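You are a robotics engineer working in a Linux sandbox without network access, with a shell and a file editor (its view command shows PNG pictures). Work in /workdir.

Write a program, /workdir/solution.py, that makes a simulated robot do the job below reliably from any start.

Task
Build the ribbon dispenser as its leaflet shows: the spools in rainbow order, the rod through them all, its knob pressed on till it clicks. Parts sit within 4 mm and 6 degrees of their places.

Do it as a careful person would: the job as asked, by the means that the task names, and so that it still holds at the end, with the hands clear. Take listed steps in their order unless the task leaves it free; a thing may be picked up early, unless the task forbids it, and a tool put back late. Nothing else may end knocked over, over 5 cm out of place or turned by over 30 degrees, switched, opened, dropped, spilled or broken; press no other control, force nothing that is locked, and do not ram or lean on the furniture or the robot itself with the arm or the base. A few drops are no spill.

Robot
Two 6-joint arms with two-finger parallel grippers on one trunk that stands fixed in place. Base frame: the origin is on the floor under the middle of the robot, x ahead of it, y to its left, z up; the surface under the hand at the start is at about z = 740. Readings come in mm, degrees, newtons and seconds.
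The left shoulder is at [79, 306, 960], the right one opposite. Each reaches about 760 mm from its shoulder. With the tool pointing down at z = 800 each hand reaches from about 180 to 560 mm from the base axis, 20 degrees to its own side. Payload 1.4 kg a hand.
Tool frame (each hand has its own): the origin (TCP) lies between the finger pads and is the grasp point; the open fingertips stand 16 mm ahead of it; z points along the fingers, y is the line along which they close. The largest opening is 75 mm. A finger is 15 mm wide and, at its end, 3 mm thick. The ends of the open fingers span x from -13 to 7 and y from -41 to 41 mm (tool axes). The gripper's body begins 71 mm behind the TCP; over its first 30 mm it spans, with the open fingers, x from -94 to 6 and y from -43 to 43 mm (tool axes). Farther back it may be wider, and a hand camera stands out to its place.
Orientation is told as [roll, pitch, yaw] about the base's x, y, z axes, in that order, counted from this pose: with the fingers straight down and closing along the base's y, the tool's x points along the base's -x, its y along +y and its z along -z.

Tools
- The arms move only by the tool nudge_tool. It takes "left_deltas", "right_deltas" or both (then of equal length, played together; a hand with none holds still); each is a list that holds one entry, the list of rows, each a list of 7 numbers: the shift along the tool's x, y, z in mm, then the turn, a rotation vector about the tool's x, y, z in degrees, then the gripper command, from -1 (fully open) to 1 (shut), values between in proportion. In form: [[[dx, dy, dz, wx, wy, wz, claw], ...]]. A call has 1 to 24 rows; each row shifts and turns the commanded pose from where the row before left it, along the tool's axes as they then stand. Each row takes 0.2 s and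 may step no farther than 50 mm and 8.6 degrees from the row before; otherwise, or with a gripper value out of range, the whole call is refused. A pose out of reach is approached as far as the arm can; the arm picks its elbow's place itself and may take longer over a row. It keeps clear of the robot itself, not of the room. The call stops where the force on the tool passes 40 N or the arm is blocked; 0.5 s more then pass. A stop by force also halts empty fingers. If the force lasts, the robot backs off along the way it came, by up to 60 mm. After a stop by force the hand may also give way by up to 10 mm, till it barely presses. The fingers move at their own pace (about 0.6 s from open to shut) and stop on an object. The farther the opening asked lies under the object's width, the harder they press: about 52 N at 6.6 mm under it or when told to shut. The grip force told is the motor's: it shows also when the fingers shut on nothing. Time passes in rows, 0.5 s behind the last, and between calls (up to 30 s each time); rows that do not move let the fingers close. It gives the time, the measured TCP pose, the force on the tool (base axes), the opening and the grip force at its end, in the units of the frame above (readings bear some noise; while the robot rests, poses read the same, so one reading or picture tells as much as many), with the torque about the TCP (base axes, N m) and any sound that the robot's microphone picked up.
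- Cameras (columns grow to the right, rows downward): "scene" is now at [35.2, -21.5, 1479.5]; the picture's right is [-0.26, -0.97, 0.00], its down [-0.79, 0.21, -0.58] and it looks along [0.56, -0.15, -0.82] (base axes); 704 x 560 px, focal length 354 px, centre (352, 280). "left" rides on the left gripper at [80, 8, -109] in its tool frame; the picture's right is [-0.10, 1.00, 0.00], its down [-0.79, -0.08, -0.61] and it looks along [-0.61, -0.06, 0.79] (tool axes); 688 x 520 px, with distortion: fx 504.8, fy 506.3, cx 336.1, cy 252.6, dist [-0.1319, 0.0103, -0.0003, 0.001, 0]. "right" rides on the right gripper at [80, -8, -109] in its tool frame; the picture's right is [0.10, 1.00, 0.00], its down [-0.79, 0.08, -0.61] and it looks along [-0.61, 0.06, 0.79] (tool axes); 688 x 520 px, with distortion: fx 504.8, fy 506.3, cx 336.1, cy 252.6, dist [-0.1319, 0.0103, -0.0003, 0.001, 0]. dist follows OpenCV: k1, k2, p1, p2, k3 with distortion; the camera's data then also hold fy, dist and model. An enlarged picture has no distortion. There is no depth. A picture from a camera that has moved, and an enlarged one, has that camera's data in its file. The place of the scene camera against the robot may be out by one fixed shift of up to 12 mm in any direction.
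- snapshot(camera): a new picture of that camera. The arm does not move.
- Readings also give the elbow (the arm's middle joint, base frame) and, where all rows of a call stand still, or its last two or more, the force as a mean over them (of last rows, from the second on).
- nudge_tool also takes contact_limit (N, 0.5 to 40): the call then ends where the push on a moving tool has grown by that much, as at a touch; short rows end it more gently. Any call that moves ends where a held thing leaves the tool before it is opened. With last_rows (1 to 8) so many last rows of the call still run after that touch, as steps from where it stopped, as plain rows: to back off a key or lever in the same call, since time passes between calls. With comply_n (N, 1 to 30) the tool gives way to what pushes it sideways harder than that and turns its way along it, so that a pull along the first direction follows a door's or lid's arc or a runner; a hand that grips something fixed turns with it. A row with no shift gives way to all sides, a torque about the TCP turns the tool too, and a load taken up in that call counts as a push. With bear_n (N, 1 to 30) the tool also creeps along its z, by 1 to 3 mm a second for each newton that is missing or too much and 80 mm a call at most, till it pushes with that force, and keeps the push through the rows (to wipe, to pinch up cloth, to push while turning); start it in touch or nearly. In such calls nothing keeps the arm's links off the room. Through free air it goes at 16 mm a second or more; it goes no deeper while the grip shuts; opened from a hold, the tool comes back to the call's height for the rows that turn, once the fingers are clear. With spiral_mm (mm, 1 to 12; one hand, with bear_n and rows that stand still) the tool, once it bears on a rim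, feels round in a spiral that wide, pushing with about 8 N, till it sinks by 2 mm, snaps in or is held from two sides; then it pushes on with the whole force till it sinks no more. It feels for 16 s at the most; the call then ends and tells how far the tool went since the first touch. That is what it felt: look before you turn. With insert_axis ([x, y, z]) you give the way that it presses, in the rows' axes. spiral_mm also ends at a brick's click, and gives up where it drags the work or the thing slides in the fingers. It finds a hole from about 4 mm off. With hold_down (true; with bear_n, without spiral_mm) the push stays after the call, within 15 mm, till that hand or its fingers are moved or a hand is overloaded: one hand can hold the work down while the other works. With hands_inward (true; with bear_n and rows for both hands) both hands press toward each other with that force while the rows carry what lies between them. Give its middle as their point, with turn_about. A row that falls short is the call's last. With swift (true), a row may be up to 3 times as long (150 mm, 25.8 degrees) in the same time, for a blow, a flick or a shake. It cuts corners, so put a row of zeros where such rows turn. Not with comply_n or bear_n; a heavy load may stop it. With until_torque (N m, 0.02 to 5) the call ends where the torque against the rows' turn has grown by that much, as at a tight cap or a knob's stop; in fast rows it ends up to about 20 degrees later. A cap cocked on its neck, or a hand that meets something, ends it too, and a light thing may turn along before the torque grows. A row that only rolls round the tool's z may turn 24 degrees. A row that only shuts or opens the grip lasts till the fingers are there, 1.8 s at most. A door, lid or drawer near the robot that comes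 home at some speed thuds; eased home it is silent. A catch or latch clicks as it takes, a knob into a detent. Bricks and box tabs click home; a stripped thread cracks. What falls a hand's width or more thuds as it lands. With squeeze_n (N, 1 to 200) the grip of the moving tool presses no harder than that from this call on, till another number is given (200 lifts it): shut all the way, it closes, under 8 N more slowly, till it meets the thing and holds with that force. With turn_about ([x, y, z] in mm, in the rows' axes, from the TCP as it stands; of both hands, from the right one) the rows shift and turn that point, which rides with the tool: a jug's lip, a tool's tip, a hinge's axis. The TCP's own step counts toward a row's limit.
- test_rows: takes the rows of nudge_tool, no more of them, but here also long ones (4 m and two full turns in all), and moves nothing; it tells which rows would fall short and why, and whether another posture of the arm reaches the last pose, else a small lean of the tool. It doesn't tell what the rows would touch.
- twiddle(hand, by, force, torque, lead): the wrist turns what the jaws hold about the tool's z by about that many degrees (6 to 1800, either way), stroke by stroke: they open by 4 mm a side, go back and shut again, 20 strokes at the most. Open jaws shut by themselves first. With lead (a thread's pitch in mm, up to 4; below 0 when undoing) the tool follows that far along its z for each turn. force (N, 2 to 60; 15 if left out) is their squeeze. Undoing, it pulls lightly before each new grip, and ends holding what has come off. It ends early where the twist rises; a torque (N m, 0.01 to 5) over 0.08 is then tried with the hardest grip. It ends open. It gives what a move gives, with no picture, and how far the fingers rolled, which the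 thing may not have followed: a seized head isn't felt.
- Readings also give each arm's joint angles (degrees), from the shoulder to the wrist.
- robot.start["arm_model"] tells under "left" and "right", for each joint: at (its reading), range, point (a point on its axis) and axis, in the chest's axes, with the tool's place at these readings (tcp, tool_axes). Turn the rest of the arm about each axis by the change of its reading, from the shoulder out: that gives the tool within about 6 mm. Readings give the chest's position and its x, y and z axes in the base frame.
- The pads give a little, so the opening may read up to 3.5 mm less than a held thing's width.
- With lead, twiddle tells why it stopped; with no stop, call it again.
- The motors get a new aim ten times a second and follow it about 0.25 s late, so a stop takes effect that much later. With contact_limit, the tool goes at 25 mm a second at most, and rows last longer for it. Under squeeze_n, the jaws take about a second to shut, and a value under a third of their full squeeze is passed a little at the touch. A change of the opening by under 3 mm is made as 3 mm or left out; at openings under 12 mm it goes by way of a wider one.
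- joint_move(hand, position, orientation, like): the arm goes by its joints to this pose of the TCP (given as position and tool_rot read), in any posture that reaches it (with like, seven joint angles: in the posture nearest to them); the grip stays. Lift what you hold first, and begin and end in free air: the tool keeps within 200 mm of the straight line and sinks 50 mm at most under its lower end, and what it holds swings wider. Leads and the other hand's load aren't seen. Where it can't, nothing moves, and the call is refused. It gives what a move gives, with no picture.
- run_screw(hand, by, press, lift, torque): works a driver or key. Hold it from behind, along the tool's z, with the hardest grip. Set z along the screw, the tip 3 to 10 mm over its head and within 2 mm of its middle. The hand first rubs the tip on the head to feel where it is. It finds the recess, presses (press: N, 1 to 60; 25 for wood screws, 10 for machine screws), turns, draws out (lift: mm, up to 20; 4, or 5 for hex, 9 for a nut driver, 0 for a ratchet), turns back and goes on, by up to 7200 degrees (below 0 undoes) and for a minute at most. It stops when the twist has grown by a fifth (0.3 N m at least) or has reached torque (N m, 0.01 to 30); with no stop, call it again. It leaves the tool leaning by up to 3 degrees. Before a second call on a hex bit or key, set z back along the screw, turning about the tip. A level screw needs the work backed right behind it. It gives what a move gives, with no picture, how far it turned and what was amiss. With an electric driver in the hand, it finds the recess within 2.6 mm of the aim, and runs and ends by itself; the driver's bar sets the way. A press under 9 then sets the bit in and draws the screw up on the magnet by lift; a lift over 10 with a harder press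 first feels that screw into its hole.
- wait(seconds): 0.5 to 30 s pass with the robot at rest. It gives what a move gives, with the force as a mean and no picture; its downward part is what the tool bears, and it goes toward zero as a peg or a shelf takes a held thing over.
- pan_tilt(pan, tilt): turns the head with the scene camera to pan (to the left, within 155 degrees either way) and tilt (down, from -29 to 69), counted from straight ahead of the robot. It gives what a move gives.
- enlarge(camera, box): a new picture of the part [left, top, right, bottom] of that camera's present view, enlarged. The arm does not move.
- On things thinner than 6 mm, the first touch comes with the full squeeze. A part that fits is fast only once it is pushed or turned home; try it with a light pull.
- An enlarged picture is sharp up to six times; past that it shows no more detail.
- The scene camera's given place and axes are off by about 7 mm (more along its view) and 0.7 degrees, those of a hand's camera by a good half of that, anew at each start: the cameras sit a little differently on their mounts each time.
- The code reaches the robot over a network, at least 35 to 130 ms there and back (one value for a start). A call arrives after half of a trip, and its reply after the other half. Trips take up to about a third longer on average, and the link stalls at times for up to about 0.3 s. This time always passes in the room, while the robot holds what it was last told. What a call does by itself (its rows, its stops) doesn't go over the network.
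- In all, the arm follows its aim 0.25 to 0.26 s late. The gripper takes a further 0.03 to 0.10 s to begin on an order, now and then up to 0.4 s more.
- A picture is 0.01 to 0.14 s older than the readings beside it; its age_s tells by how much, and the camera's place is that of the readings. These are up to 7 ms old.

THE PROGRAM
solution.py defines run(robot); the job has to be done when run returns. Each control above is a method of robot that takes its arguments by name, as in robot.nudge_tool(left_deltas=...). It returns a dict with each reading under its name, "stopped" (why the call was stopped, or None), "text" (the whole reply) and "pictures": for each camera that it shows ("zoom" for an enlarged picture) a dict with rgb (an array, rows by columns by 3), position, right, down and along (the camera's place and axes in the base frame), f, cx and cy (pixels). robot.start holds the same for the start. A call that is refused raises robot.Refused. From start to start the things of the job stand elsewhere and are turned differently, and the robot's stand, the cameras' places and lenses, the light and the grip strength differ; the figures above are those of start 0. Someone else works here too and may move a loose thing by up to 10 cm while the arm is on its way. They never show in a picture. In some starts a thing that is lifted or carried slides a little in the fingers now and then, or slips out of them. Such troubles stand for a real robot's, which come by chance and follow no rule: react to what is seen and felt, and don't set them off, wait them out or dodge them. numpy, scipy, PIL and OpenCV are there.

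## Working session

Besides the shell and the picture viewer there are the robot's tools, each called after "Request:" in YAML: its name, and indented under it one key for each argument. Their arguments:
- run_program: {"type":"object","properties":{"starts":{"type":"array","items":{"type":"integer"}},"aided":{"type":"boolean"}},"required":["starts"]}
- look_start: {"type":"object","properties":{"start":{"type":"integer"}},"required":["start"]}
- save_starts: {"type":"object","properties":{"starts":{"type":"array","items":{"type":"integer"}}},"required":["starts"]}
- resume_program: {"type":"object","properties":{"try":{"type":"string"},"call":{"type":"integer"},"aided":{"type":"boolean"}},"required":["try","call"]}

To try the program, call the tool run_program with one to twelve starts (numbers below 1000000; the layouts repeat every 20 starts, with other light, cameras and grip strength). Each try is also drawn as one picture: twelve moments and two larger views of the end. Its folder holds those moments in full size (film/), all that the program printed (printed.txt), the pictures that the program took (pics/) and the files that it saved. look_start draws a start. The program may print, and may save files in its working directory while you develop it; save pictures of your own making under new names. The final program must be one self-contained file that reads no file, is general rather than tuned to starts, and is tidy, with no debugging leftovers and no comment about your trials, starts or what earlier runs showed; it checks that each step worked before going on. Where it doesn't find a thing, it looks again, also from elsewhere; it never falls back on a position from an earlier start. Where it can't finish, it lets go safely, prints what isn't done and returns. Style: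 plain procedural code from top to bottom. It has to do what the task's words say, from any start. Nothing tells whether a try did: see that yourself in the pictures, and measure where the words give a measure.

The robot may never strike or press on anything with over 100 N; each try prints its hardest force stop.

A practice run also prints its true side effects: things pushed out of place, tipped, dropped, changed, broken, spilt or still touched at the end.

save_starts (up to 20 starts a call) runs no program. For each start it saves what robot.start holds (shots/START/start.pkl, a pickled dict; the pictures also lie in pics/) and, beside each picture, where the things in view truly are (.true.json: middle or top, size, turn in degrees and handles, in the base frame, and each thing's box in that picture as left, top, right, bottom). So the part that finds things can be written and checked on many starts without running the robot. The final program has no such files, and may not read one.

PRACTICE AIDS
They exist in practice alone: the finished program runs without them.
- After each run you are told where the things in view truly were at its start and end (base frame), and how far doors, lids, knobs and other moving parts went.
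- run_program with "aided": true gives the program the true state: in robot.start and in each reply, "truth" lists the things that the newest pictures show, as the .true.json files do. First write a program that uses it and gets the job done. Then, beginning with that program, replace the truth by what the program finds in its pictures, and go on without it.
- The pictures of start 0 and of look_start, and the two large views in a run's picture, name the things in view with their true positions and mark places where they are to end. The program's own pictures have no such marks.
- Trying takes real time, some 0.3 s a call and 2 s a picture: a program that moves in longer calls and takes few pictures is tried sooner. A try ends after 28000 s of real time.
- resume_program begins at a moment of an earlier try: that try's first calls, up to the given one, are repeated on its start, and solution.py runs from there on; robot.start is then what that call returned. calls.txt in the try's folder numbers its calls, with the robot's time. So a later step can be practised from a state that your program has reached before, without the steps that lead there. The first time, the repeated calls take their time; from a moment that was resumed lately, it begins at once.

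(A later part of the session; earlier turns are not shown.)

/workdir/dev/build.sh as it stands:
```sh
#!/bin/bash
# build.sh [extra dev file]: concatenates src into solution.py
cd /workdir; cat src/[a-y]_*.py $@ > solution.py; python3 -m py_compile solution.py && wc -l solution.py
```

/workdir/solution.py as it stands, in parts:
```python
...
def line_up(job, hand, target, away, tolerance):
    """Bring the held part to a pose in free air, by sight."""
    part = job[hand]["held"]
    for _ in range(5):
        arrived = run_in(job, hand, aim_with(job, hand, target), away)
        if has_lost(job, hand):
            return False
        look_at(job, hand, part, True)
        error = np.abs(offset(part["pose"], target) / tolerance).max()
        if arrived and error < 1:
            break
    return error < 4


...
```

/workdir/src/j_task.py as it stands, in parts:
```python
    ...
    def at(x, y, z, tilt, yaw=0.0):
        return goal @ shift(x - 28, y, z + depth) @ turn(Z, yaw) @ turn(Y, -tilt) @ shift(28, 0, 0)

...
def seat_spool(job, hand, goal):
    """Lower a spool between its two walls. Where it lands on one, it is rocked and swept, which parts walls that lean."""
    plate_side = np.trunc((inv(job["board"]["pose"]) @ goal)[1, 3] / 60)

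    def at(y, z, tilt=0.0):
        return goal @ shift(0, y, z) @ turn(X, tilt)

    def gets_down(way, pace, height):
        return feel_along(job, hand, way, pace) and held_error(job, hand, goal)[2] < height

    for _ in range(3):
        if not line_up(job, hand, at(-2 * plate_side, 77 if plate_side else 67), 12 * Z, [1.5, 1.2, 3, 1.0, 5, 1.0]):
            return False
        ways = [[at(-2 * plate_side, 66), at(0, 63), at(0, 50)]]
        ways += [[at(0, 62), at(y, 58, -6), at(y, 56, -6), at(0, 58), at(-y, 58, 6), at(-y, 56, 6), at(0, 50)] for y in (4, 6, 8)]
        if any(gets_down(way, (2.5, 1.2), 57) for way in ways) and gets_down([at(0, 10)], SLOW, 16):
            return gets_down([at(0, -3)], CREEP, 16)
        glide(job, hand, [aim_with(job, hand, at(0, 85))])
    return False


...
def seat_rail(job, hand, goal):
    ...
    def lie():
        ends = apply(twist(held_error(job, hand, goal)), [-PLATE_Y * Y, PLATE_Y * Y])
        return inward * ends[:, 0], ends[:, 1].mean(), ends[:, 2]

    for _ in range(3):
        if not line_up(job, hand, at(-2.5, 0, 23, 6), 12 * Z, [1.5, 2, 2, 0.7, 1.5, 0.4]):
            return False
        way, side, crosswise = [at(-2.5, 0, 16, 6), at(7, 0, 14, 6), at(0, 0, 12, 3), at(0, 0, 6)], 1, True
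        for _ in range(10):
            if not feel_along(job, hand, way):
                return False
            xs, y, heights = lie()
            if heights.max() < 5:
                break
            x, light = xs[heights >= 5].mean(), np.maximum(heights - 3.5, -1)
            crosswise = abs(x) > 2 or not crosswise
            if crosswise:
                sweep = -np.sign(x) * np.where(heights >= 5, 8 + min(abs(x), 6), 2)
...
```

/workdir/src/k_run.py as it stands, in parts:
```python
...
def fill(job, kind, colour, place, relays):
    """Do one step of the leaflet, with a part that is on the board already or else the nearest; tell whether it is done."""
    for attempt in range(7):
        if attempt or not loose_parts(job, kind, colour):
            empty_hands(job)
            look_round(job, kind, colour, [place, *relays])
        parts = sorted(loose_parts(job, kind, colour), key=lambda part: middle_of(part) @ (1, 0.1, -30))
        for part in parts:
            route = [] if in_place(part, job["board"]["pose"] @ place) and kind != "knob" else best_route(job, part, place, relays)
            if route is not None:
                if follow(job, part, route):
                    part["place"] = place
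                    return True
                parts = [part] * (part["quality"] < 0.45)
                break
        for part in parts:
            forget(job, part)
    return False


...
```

```bash
cd /workdir; python3 - <<'E'
import re
p='src/j_task.py'
s=open(p).read()
a='''    for _ in range(3):
        if not line_up(job, hand, at(-2.5, 0, 23, 6)'''
assert a in s
s=s.replace(a,a.replace('range(3)','range(5)'))
a='''1, True
        for _ in range(10):'''
assert a in s
s=s.replace(a,a.replace('range(10)','range(7)'))
open(p,'w').write(s)
E
dev/build.sh; python3 - <<'E'
import ast,re
s=open('/workdir/solution.py').read()
t=ast.parse(s)
names=[]
for n in t.body:
    if isinstance(n,ast.FunctionDef): names.append(n.name)
    elif isinstance(n,ast.Assign):
        for tg in n.targets:
            for x in ast.walk(tg):
                if isinstance(x,ast.Name): names.append(x.id)
    elif isinstance(n,(ast.Import,ast.ImportFrom)):
        for a in n.names: names.append(a.asname or a.name)
used={}
for x in ast.walk(t):
    if isinstance(x,ast.Name) and isinstance(x.ctx,ast.Load): used[x.id]=used.get(x.id,0)+1
print('unused',[n for n in names if n not in used])
import builtins
alln=set(names)|set(dir(builtins))
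# undefined names, unused locals/args
for f in t.body:
    if isinstance(f,ast.FunctionDef):
        st=set();ld=set()
        for x in ast.walk(f):
            if isinstance(x,ast.Name):
                (ld if isinstance(x.ctx,ast.Load) else st).add(x.id)
            elif isinstance(x,ast.arg): st.add(x.arg)
            elif isinstance(x,ast.FunctionDef) and x is not f: st.add(x.name)
            elif isinstance(x,ast.ExceptHandler) and x.name: st.add(x.name)
        u=ld-st-alln
        if u: print(f.name,'undefined',u)
        u=st-ld-{'_'}
        if u: print(f.name,'unusedlocal',u)
import collections
print([n for n,c in collections.Counter(names).items() if c>1])
E
sed -n 1,137p src/j_task.py; sed -n 183,400p src/j_task.py; cat src/k_run.py
```

```text
1884 solution.py
unused ['run']
[]


# ---------------------------------------------------------------- the steps of the leaflet

KNOB_ON_ROD = shift(0, 111, 0)


def held_error(job, hand, goal):
    """The shift and turn of the held part away from a goal, along the goal's axes."""
    return untwist(inv(goal) @ tool_now(job, hand) @ job[hand]["grasp"])


def feel_along(job, hand, poses, pace=CREEP):
    """Lead the held part through poses, whatever it touches, and see where it has got to. Tell whether it is still held."""
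    glide(job, hand, [aim_with(job, hand, pose) for pose in poses], pace)
    if has_lost(job, hand):
        return False
    look_at(job, hand, job[hand]["held"], True)
    return True


def seat_sheet(job, hand, goal):
    """Put a plate or a divider into its slot: the near corner first, then up to the slot's end, then straight down."""
    depth = BOARD_TOP - SLOT_FLOOR

    def at(x, y, z, tilt, yaw=0.0):
        return goal @ shift(x - 28, y, z + depth) @ turn(Z, yaw) @ turn(Y, -tilt) @ shift(28, 0, 0)

    for sweep in (2.5, 4, 5.5, 3):
        if not line_up(job, hand, at(1.5, 0, 3, 5), 12 * Z, [1.2, 1.2, 2.5, 0.8, 1.5, 0.6]):
            return False
        way = [at(1.5, 0, -5, 5), at(1.5, sweep, -6, 5), at(1.5, -sweep, -6, 5), at(1.5, 0, -6, 5), at(-3.5, 0, -7, 5), at(-2.5, 0, -11, 3)]
        for stir in (1.3, 1.8, 2.3, 0):
            if not feel_along(job, hand, [*way, at(0, 0, -14, 0), at(0, 0, -17, 0)]):
                return False
            near, far = apply(twist(held_error(job, hand, goal)), [-28 * X, 28 * X])
            if max(near[2], far[2]) < 2.5:
                return True
            if near[2] > depth - 0.7:
                break
            back, aside = -2 - 2.5 * stir, -np.clip(2 * far[1], -3, 3)
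            way = [at(0, 0, -5, 5), at(back, aside, -7, 5, -stir), at(back, aside, -8, 3, stir), at(back, aside, -9, 2, -stir),
                   at(back / 2, 0, -12, 1)]
    return False


def seat_spool(job, hand, goal):
    """Lower a spool between its two walls. Where it lands on one, it is rocked and swept, which parts walls that lean."""
    plate_side = np.trunc((inv(job["board"]["pose"]) @ goal)[1, 3] / 60)

    def at(y, z, tilt=0.0):
        return goal @ shift(0, y, z) @ turn(X, tilt)

    def gets_down(way, pace, height):
        return feel_along(job, hand, way, pace) and held_error(job, hand, goal)[2] < height

    for _ in range(3):
        if not line_up(job, hand, at(-2 * plate_side, 77 if plate_side else 67), 12 * Z, [1.5, 1.2, 3, 1.0, 5, 1.0]):
            return False
        ways = [[at(-2 * plate_side, 66), at(0, 63), at(0, 50)]]
        ways += [[at(0, 62), at(y, 58, -6), at(y, 56, -6), at(0, 58), at(-y, 58, 6), at(-y, 56, 6), at(0, 50)] for y in (4, 6, 8)]
        if any(gets_down(way, (2.5, 1.2), 57) for way in ways) and gets_down([at(0, 10)], SLOW, 16):
            return gets_down([at(0, -3)], CREEP, 16)
        glide(job, hand, [aim_with(job, hand, at(0, 85))])
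    return False


def seat_rod(job, hand, goal):
    """Thread the rod from the right through plates, dividers and spools, till its head meets the plate."""
    def at(y, aside=0.0, up=0.0):
        return goal @ shift(0, -PLATE_Y, 0) @ turn([up, 0, -aside], 0.31) @ shift(0, PLATE_Y + y, 0)

    if not line_up(job, hand, at(ENTRY["rod"]), -12 * goal[:3, 1], [1.2, 3, 1.2, 0.4, 5, 0.4]):
        return False
    for y in (-188, -110, -32, -12):
        for attempt in range(4):
            start = held_error(job, hand, goal)[1]
            way = [at(y, 0, -0.5)]
            if y == -12 or attempt:
                shares = np.linspace(0, 1, 23)
                way = [at(start + (y - start) * t, 3 * np.sin(19 * t), 1.5 * np.cos(19 * t) - 1.5) for t in shares] + way
            if not feel_along(job, hand, way, SLOW if y != -188 else (2.5, 1.0)):
                return False
            if held_error(job, hand, goal)[1] > y - 5:
                break
        else:
            return False
    return feel_along(job, hand, [at(1, 0, -4), at(0, 0, -4)])


def slip_knob_on(job, hand, goal):
    """Slip the knob over the rod's tip; where it catches, stir it round under a light push."""
    for stir in (0, 3, 4.5, 0, 6):
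        if not line_up(job, hand, goal @ shift(0, ENTRY["knob"], 0), 12 * goal[:3, 1], [0.8, 3, 0.8, 1, 5, 1]):
            return False
        circles = [goal @ shift(stir * np.sin(19 * t), 10 - 6 * t, stir * np.cos(19 * t)) for t in np.linspace(0, 1, 40 if stir else 0)]
        if not feel_along(job, hand, [goal @ shift(0, 11, 0), *circles, goal], (2.0, 1.0)):
            return False
        if (held_error(job, hand, goal) - held_error(job, OTHER[hand], goal @ inv(KNOB_ON_ROD)))[1] < 8:
            return True
    return False


def strain(job, ways, most_force, most_travel):
    """Strain the hands against each other along their ways, in small steps and each kept in line, and ease off again.
    Tell how that ended: "click", "firm" at the most force, or "loose" if they gave way."""
    rest, end = {hand: job[hand]["told"] for hand in HANDS}, None
    for _ in range(24):
        astray = {hand: offset(rest[hand], job[hand]["told"]) for hand in HANDS}
        went, drift = sum(ways[hand] @ astray[hand] for hand in HANDS), (astray["left"] + astray["right"]) / 2
        astray = {hand: astray[hand] + ways[hand] * (ways[hand] @ (drift / 2 - astray[hand])) for hand in HANDS}
        if went > most_travel or max(np.abs(astray[hand]).max() for hand in HANDS) > 6:
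            break
        aims = {hand: moved(job[hand]["aim"], 6 * ways[hand] - 0.8 * astray[hand]) for hand in HANDS}
        drive(job, {hand: path_through(job[hand]["aim"], [aims[hand]], (2.0, 1.0)) for hand in HANDS})
        if any(word in str(job["reading"].get("heard")) for word in ("snap", "click")):
            end = "click"
        elif -sum(ways[hand][:3] @ job["reading"][hand + "_ft_force"] for hand in HANDS) / 2 > most_force:
            end = "firm"
        if end or job["reading"]["stopped"]:
            break
    drive(job, {hand: path_through(job[hand]["aim"], [moved(rest[hand], job[hand]["lag"])], SLOW) for hand in HANDS})
    return end or "loose"


def seat_knob(job, hand, goal):
    """Put the knob on the rod, which the other hand holds, and press till it clicks. If no click is heard, try it with a light pull."""
    outward = {each: np.r_[SIDE[each] * (job["kit"] @ goal)[:3, 1], 0, 0, 0] for each in HANDS}
    inward = {each: -way for each, way in outward.items()}
    for most_force in (23, 26, 29):
        if not slip_knob_on(job, hand, goal):
            return False
        if strain(job, inward, most_force, 35) == "click" or strain(job, outward, 7, 9) == "firm":
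            return True
    return False


SEATERS = {"plate": seat_sheet, "divider": seat_sheet, "spool": seat_spool, "rod": seat_rod, "knob": seat_knob, "rail": seat_rail}


# ---------------------------------------------------------------- the job as a whole

ENDS = [shift(0, y, SLOT_FLOOR) for y in (-PLATE_Y, PLATE_Y)]
SLOTS = [shift(0, y, SLOT_FLOOR) for y in DIVIDER_YS]
ROD = shift(0, -3, AXIS_HEIGHT)
WORKING_HANDS = {"rod": ("right",), "knob": ("left",)}

# The leaflet's steps: the part, its place on the board, and free places where it can change hands.
STEPS = [*(("plate", "wood", place, ENDS[k + 1:]) for k, place in enumerate(ENDS)),
         *(("divider", "white", place, SLOTS[k + 1:]) for k, place in enumerate(SLOTS)),
         *(("spool", colour, shift(0, 75 - 30 * k, AXIS_HEIGHT), []) for k, colour in enumerate(RAINBOW)),
         ("rod", "wood", ROD, []), ("knob", "teal", ROD @ KNOB_ON_ROD, []),
         *(("rail", "teal", shift(x, 0, PLATE_TOP - 20), []) for x in (RAIL_X, -RAIL_X))]


def loose_parts(job, kind, colour):
    return [part for part in resting(job) if (part["kind"], part["colour"]) == (kind, colour) and part["place"] is None]


def in_place(part, goal):
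    """Whether a part is close enough to a goal, however it is flipped or rolled. Its walls keep a spool straight."""
    kind, cosines = part["kind"], np.diag(inv(goal) @ part["pose"])
    along = 1.0 if kind == "spool" else cosines[1] if kind in ("rod", "knob") else abs(cosines[1])
    upright = cosines[2] if kind in ("plate", "divider", "rail") else 1.0
    return norm(middle_of(part) - apply(goal, MIDDLES[kind])) < 3.6 and min(along, upright) > np.cos(np.radians(5.5))


def park(job):
    """Take the empty hands out of the scene camera's sight of the mat."""
    for hand in HANDS:
        if job[hand]["held"] is None:
            job[hand]["claw"] = -1.0
            go_over(job, hand, parked(job, hand))


def survey(job):
    """A new scene view of the mat, placed by what it shows."""
    view = scene_view(job)
    search(view, view, [job["board"], MAT], resting(job), [4, 4, 4, 0.4, 0.4, 0.4], 16, 20, 3)
    job["scene"]["pose"] = view["pose"]
    return view


def overview(job):
    """Views of the board from above and from both sides, after which the hands are parked."""
    park(job)
    check_board(job)
    views = [board_view(job)]
    for hand in HANDS:
        stand_by(job, hand, [parked(job, OTHER[hand])])
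        views += [view for view in [hand_view(job, hand, apply(job["board"]["pose"], 50 * Z))] if view["match"]]
        go_over(job, hand, parked(job, hand))
    return views


def see_seated(job, views, part, goal):
    """Measure a part that should be at a goal, and tell whether it is."""
    last, doubt = part["pose"], doubt_at([1.5] * 6, shift(*middle_of(part)), goal)
    if not measure(job, views, part, goal, doubt):
        measure(job, views, part, last, doubt)
    return in_place(part, goal)


def find_on_board(job, views, kind, colour, place):
    """Measure anew a part that was left at a place on the board, or find a lost one there."""
    goal = job["board"]["pose"] @ place
    part = new_part(kind, colour, goal)
    known = [other for other in loose_parts(job, kind, colour) if norm(middle_of(other) - middle_of(part)) < 20]
    if known:
        see_seated(job, views, known[0], goal)
    elif (kind, colour) in missing_parts(job):
        see_seated(job, views, part, goal)
        if part["quality"] > 0.65 and coverage(views[0], part, colour_mask(views[0], colour), surroundings(job)) > 0.5:
            job["parts"].append(part)


def look_round(job, kind, colour, places):
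    """Look for a part: on the board, on the mat with the scene camera, then with the hands' cameras from all round."""
    views, scene = overview(job), survey(job)
    review(job, [scene])
    for place in places:
        find_on_board(job, views, kind, colour, place)
    find_missing(job, scene)
    for x, y in ((x, y) for y in (420, 220) for x in (-150, 10)):
        for hand in HANDS[::-1]:
            pose = tool_pose((x, SIDE[hand] * y, 240), -SIDE[hand] * 70)
            if not loose_parts(job, kind, colour) and room_at(job, hand, pose) > 3:
                stand_by(job, OTHER[hand], [pose])
                go_over(job, hand, pose)
                view = hand_view(job, hand)
                if view["match"]:
                    find_missing(job, view)


def seat(job, hand, place):
    """Carry the held part over its place on the board and seat it. If that fails, it is drawn back out;
    but it is left there if the other parts come along with it."""
    part = job[hand]["held"]
    check_board(job)
    goal = job["board"]["pose"] @ place
    tool, entry = goal @ inv(job[hand]["grasp"]), ways_in(part["kind"], goal)[0]
    over = lifted(entry @ tool, carry_lift(part["kind"], goal))
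    if not go_over(job, hand, over) or has_lost(job, hand):
        return False
    stand_by(job, OTHER[hand], [over, tool])
    look_at(job, hand, part, True)
    if SEATERS[part["kind"]](job, hand, goal):
        return True
    if not has_lost(job, hand):
        stuck = job[hand]["aim"]
        glide(job, hand, [aim_with(job, hand, entry @ goal if part["kind"] in ENTRY else lifted(part["pose"], 25))])
        if part["kind"] == "rail" and not hand_view(job, hand)["match"]:
            glide(job, hand, [stuck])
            let_go(job, hand)
    return False


def put(job, part, plan, place):
    """Take a part and seat it in a place on the board; tell whether it sits there. The rod is kept in the hand."""
    hand = plan["hand"]
    if not take(job, part, plan):
        return False
    glide(job, hand, [aim_with(job, hand, lifted(part["pose"], 16))])
    if not any(job[hand]["held"] is part and grips(job, hand, part) and seat(job, hand, place) for _ in range(2)):
        return False
    if part["kind"] == "rod":
        return True
    for each in (hand, OTHER[hand]):
        if job[each]["held"] is not None:
            let_go(job, each)
    return see_seated(job, views_of(job, hand, part, True), part, job["board"]["pose"] @ place)


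def put_back(job, hand):
    """Stand the held part where it was taken from."""
    kind, home = job[hand]["held"]["kind"], job[hand]["taken from"]
    go_over(job, hand, lifted(home, 50) @ inv(job[hand]["grasp"]))
    if kind in ("plate", "divider") and home[2, 3] > SLOT_FLOOR / 2:
        seat_sheet(job, hand, home)
    else:
        across = 3 * home[:3, 0 if kind == "rail" else 1]
        line_up(job, hand, lifted(home, 16), 12 * Z, [1.2, 1.2, 3, 1, 2, 1])
        feel_along(job, hand, [shift(*side * across + height * Z) @ home for side, height in ((0, 2), (1, 1), (-1, 1), (0, 0), (0, -3))])


def empty_hands(job):
    """Put back what is held and not in its place, let go, and forget what has been lost."""
    for hand in HANDS:
        part = job[hand]["held"]
        if part is not None and part["place"] is None and not has_lost(job, hand):
            put_back(job, hand)
        if has_lost(job, hand):
            job[hand]["held"] = None
            forget(job, part)
        if job[hand]["held"] is not None:
            let_go(job, hand)
        elif job[hand]["claw"] > -1:
            set_opening(job, hand, width_of(job, hand) + 10)
            travel(job, {hand: [lifted(tool_now(job, hand), 50)]}, BRISK)


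def hold_rod(job):
    """See to it that the right hand holds the threaded rod."""
    if job["right"]["held"] is not None:
        return True
    rod = next(part for part in job["parts"] if part["kind"] == "rod")
    plan = plan_carry(job, "right", rod, rod["pose"], job["board"]["pose"] @ ROD)
    return plan is not None and take(job, rod, plan)


def best_route(job, part, place, relays):
    """Plans that bring a part to a place, with the stop of each; None if there is no way."""
    board, hands = job["board"]["pose"], WORKING_HANDS.get(part["kind"], HANDS)
    routes = [[(plan_carry(job, hand, part, part["pose"], board @ place), place)] for hand in hands]
    if all(plan is None or plan["cost"] > 2.5 for (plan, _), in routes):
        routes += [[(plan_carry(job, hand, part, part["pose"], board @ relay), relay),
                    (plan_carry(job, OTHER[hand], part, board @ relay, board @ place), place)] for hand in hands for relay in relays]
    return min((route for route in routes if all(plan for plan, _ in route)),
               key=lambda route: max(plan["cost"] for plan, _ in route) + len(route), default=None)


def follow(job, part, route):
    """Bring a part along a route; tell whether it sits at its end."""
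    for plan, stop in route:
        plan = plan_carry(job, plan["hand"], part, part["pose"], job["board"]["pose"] @ stop)
        if plan is None or part["kind"] == "knob" and not hold_rod(job):
            return False
        if not put(job, part, plan, stop):
            job[plan["hand"]]["failed"] += [plan["take"], plan["leave"]]
            return False
    return True


def fill(job, kind, colour, place, relays):
    """Do one step of the leaflet, with a part that is on the board already or else the nearest; tell whether it is done."""
    for attempt in range(7):
        if attempt or not loose_parts(job, kind, colour):
            empty_hands(job)
            look_round(job, kind, colour, [place, *relays])
        parts = sorted(loose_parts(job, kind, colour), key=lambda part: middle_of(part) @ (1, 0.1, -30))
        for part in parts:
            route = [] if in_place(part, job["board"]["pose"] @ place) and kind != "knob" else best_route(job, part, place, relays)
            if route is not None:
                if follow(job, part, route):
                    part["place"] = place
                    return True
                parts = [part] * (part["quality"] < 0.45)
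                break
        for part in parts:
            forget(job, part)
    return False


def find_bearings(job):
    """Find the kit with the scene camera, turning the head if need be; tell whether it was found."""
    for pan, tilt in ((0, 62), (-15, 55), (15, 55), (-35, 62), (35, 62), (0, 40)):
        job["robot"].pan_tilt(pan=pan, tilt=tilt)
        picture = job["robot"].snapshot(camera="scene")["pictures"]["scene"]
        for greenness in (0.045, 0.07, 0.03):
            job["scene"] = make_view(picture)
            kit = find_kit(job["scene"], job["board"], greenness)
            if kit is not None:
                job["kit"] = kit
                return True
    return False


def begin(job):
    """Find the kit and its parts, and learn how the cameras sit and how the arms err. Tell whether that worked."""
    calibrated = {hand: calibrate_mount(job, hand) for hand in HANDS}
    travel(job, {hand: [parked(job, hand)] for hand in HANDS})
    if not find_bearings(job):
        return False
    scene = survey(job)
    find_missing(job, scene)
    for hand in HANDS:
        for x, y, yaw, lean in ((-60, 100, -20, 15), (-60, 220, 25, 0)):
            calibrated[hand] = calibrated[hand] or calibrate_mount(job, hand)
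            go_over(job, hand, tool_pose((x, SIDE[hand] * y, 230), SIDE[hand] * yaw, (0, -lean)))
            view = hand_view(job, hand)
            if view["match"]:
                review(job, [scene, view])
                find_missing(job, view)
        stand_by(job, hand)
        hand_view(job, hand)
    return all(calibrated.values())


def new_job(robot):
    job = {"robot": robot, "kit": np.eye(4), "board": new_part("board", "board", np.eye(4)), "parts": [],
           **{hand: new_arm(robot.start, hand) for hand in HANDS}}
    take_reading(job, robot.start)
    return job


def build(job):
    """Work through the leaflet, as far as it goes. Returns what is not done, in words."""
    if not begin(job):
        return ["everything: the kit was not found, or the hands' cameras could not be placed"]
    names = [f"step {number + 1}, {colour} {kind}" for number, (kind, colour, _, _) in enumerate(STEPS)]
    for number, step in enumerate(STEPS):
        if not fill(job, *step):
            empty_hands(job)
            park(job)
            return names[number:]
    views, board = overview(job), job["board"]["pose"]
    return [f"{name}: put in, but not seen in its place at the end" for name, (_, _, place, _) in zip(names, STEPS)
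            for part in job["parts"] if part["place"] is place and not see_seated(job, views, part, board @ place)]


def run(robot):
    job = new_job(robot)
    try:
        undone = build(job)
    except robot.Refused as refusal:
        undone = [f"the rest of the job: the robot refused a call ({refusal})"]
        for hand in HANDS:
            set_opening(job, hand, width_of(job, hand) + 12)
    print("\n".join("Not done: " + text for text in undone) or "The ribbon dispenser is built.")
```

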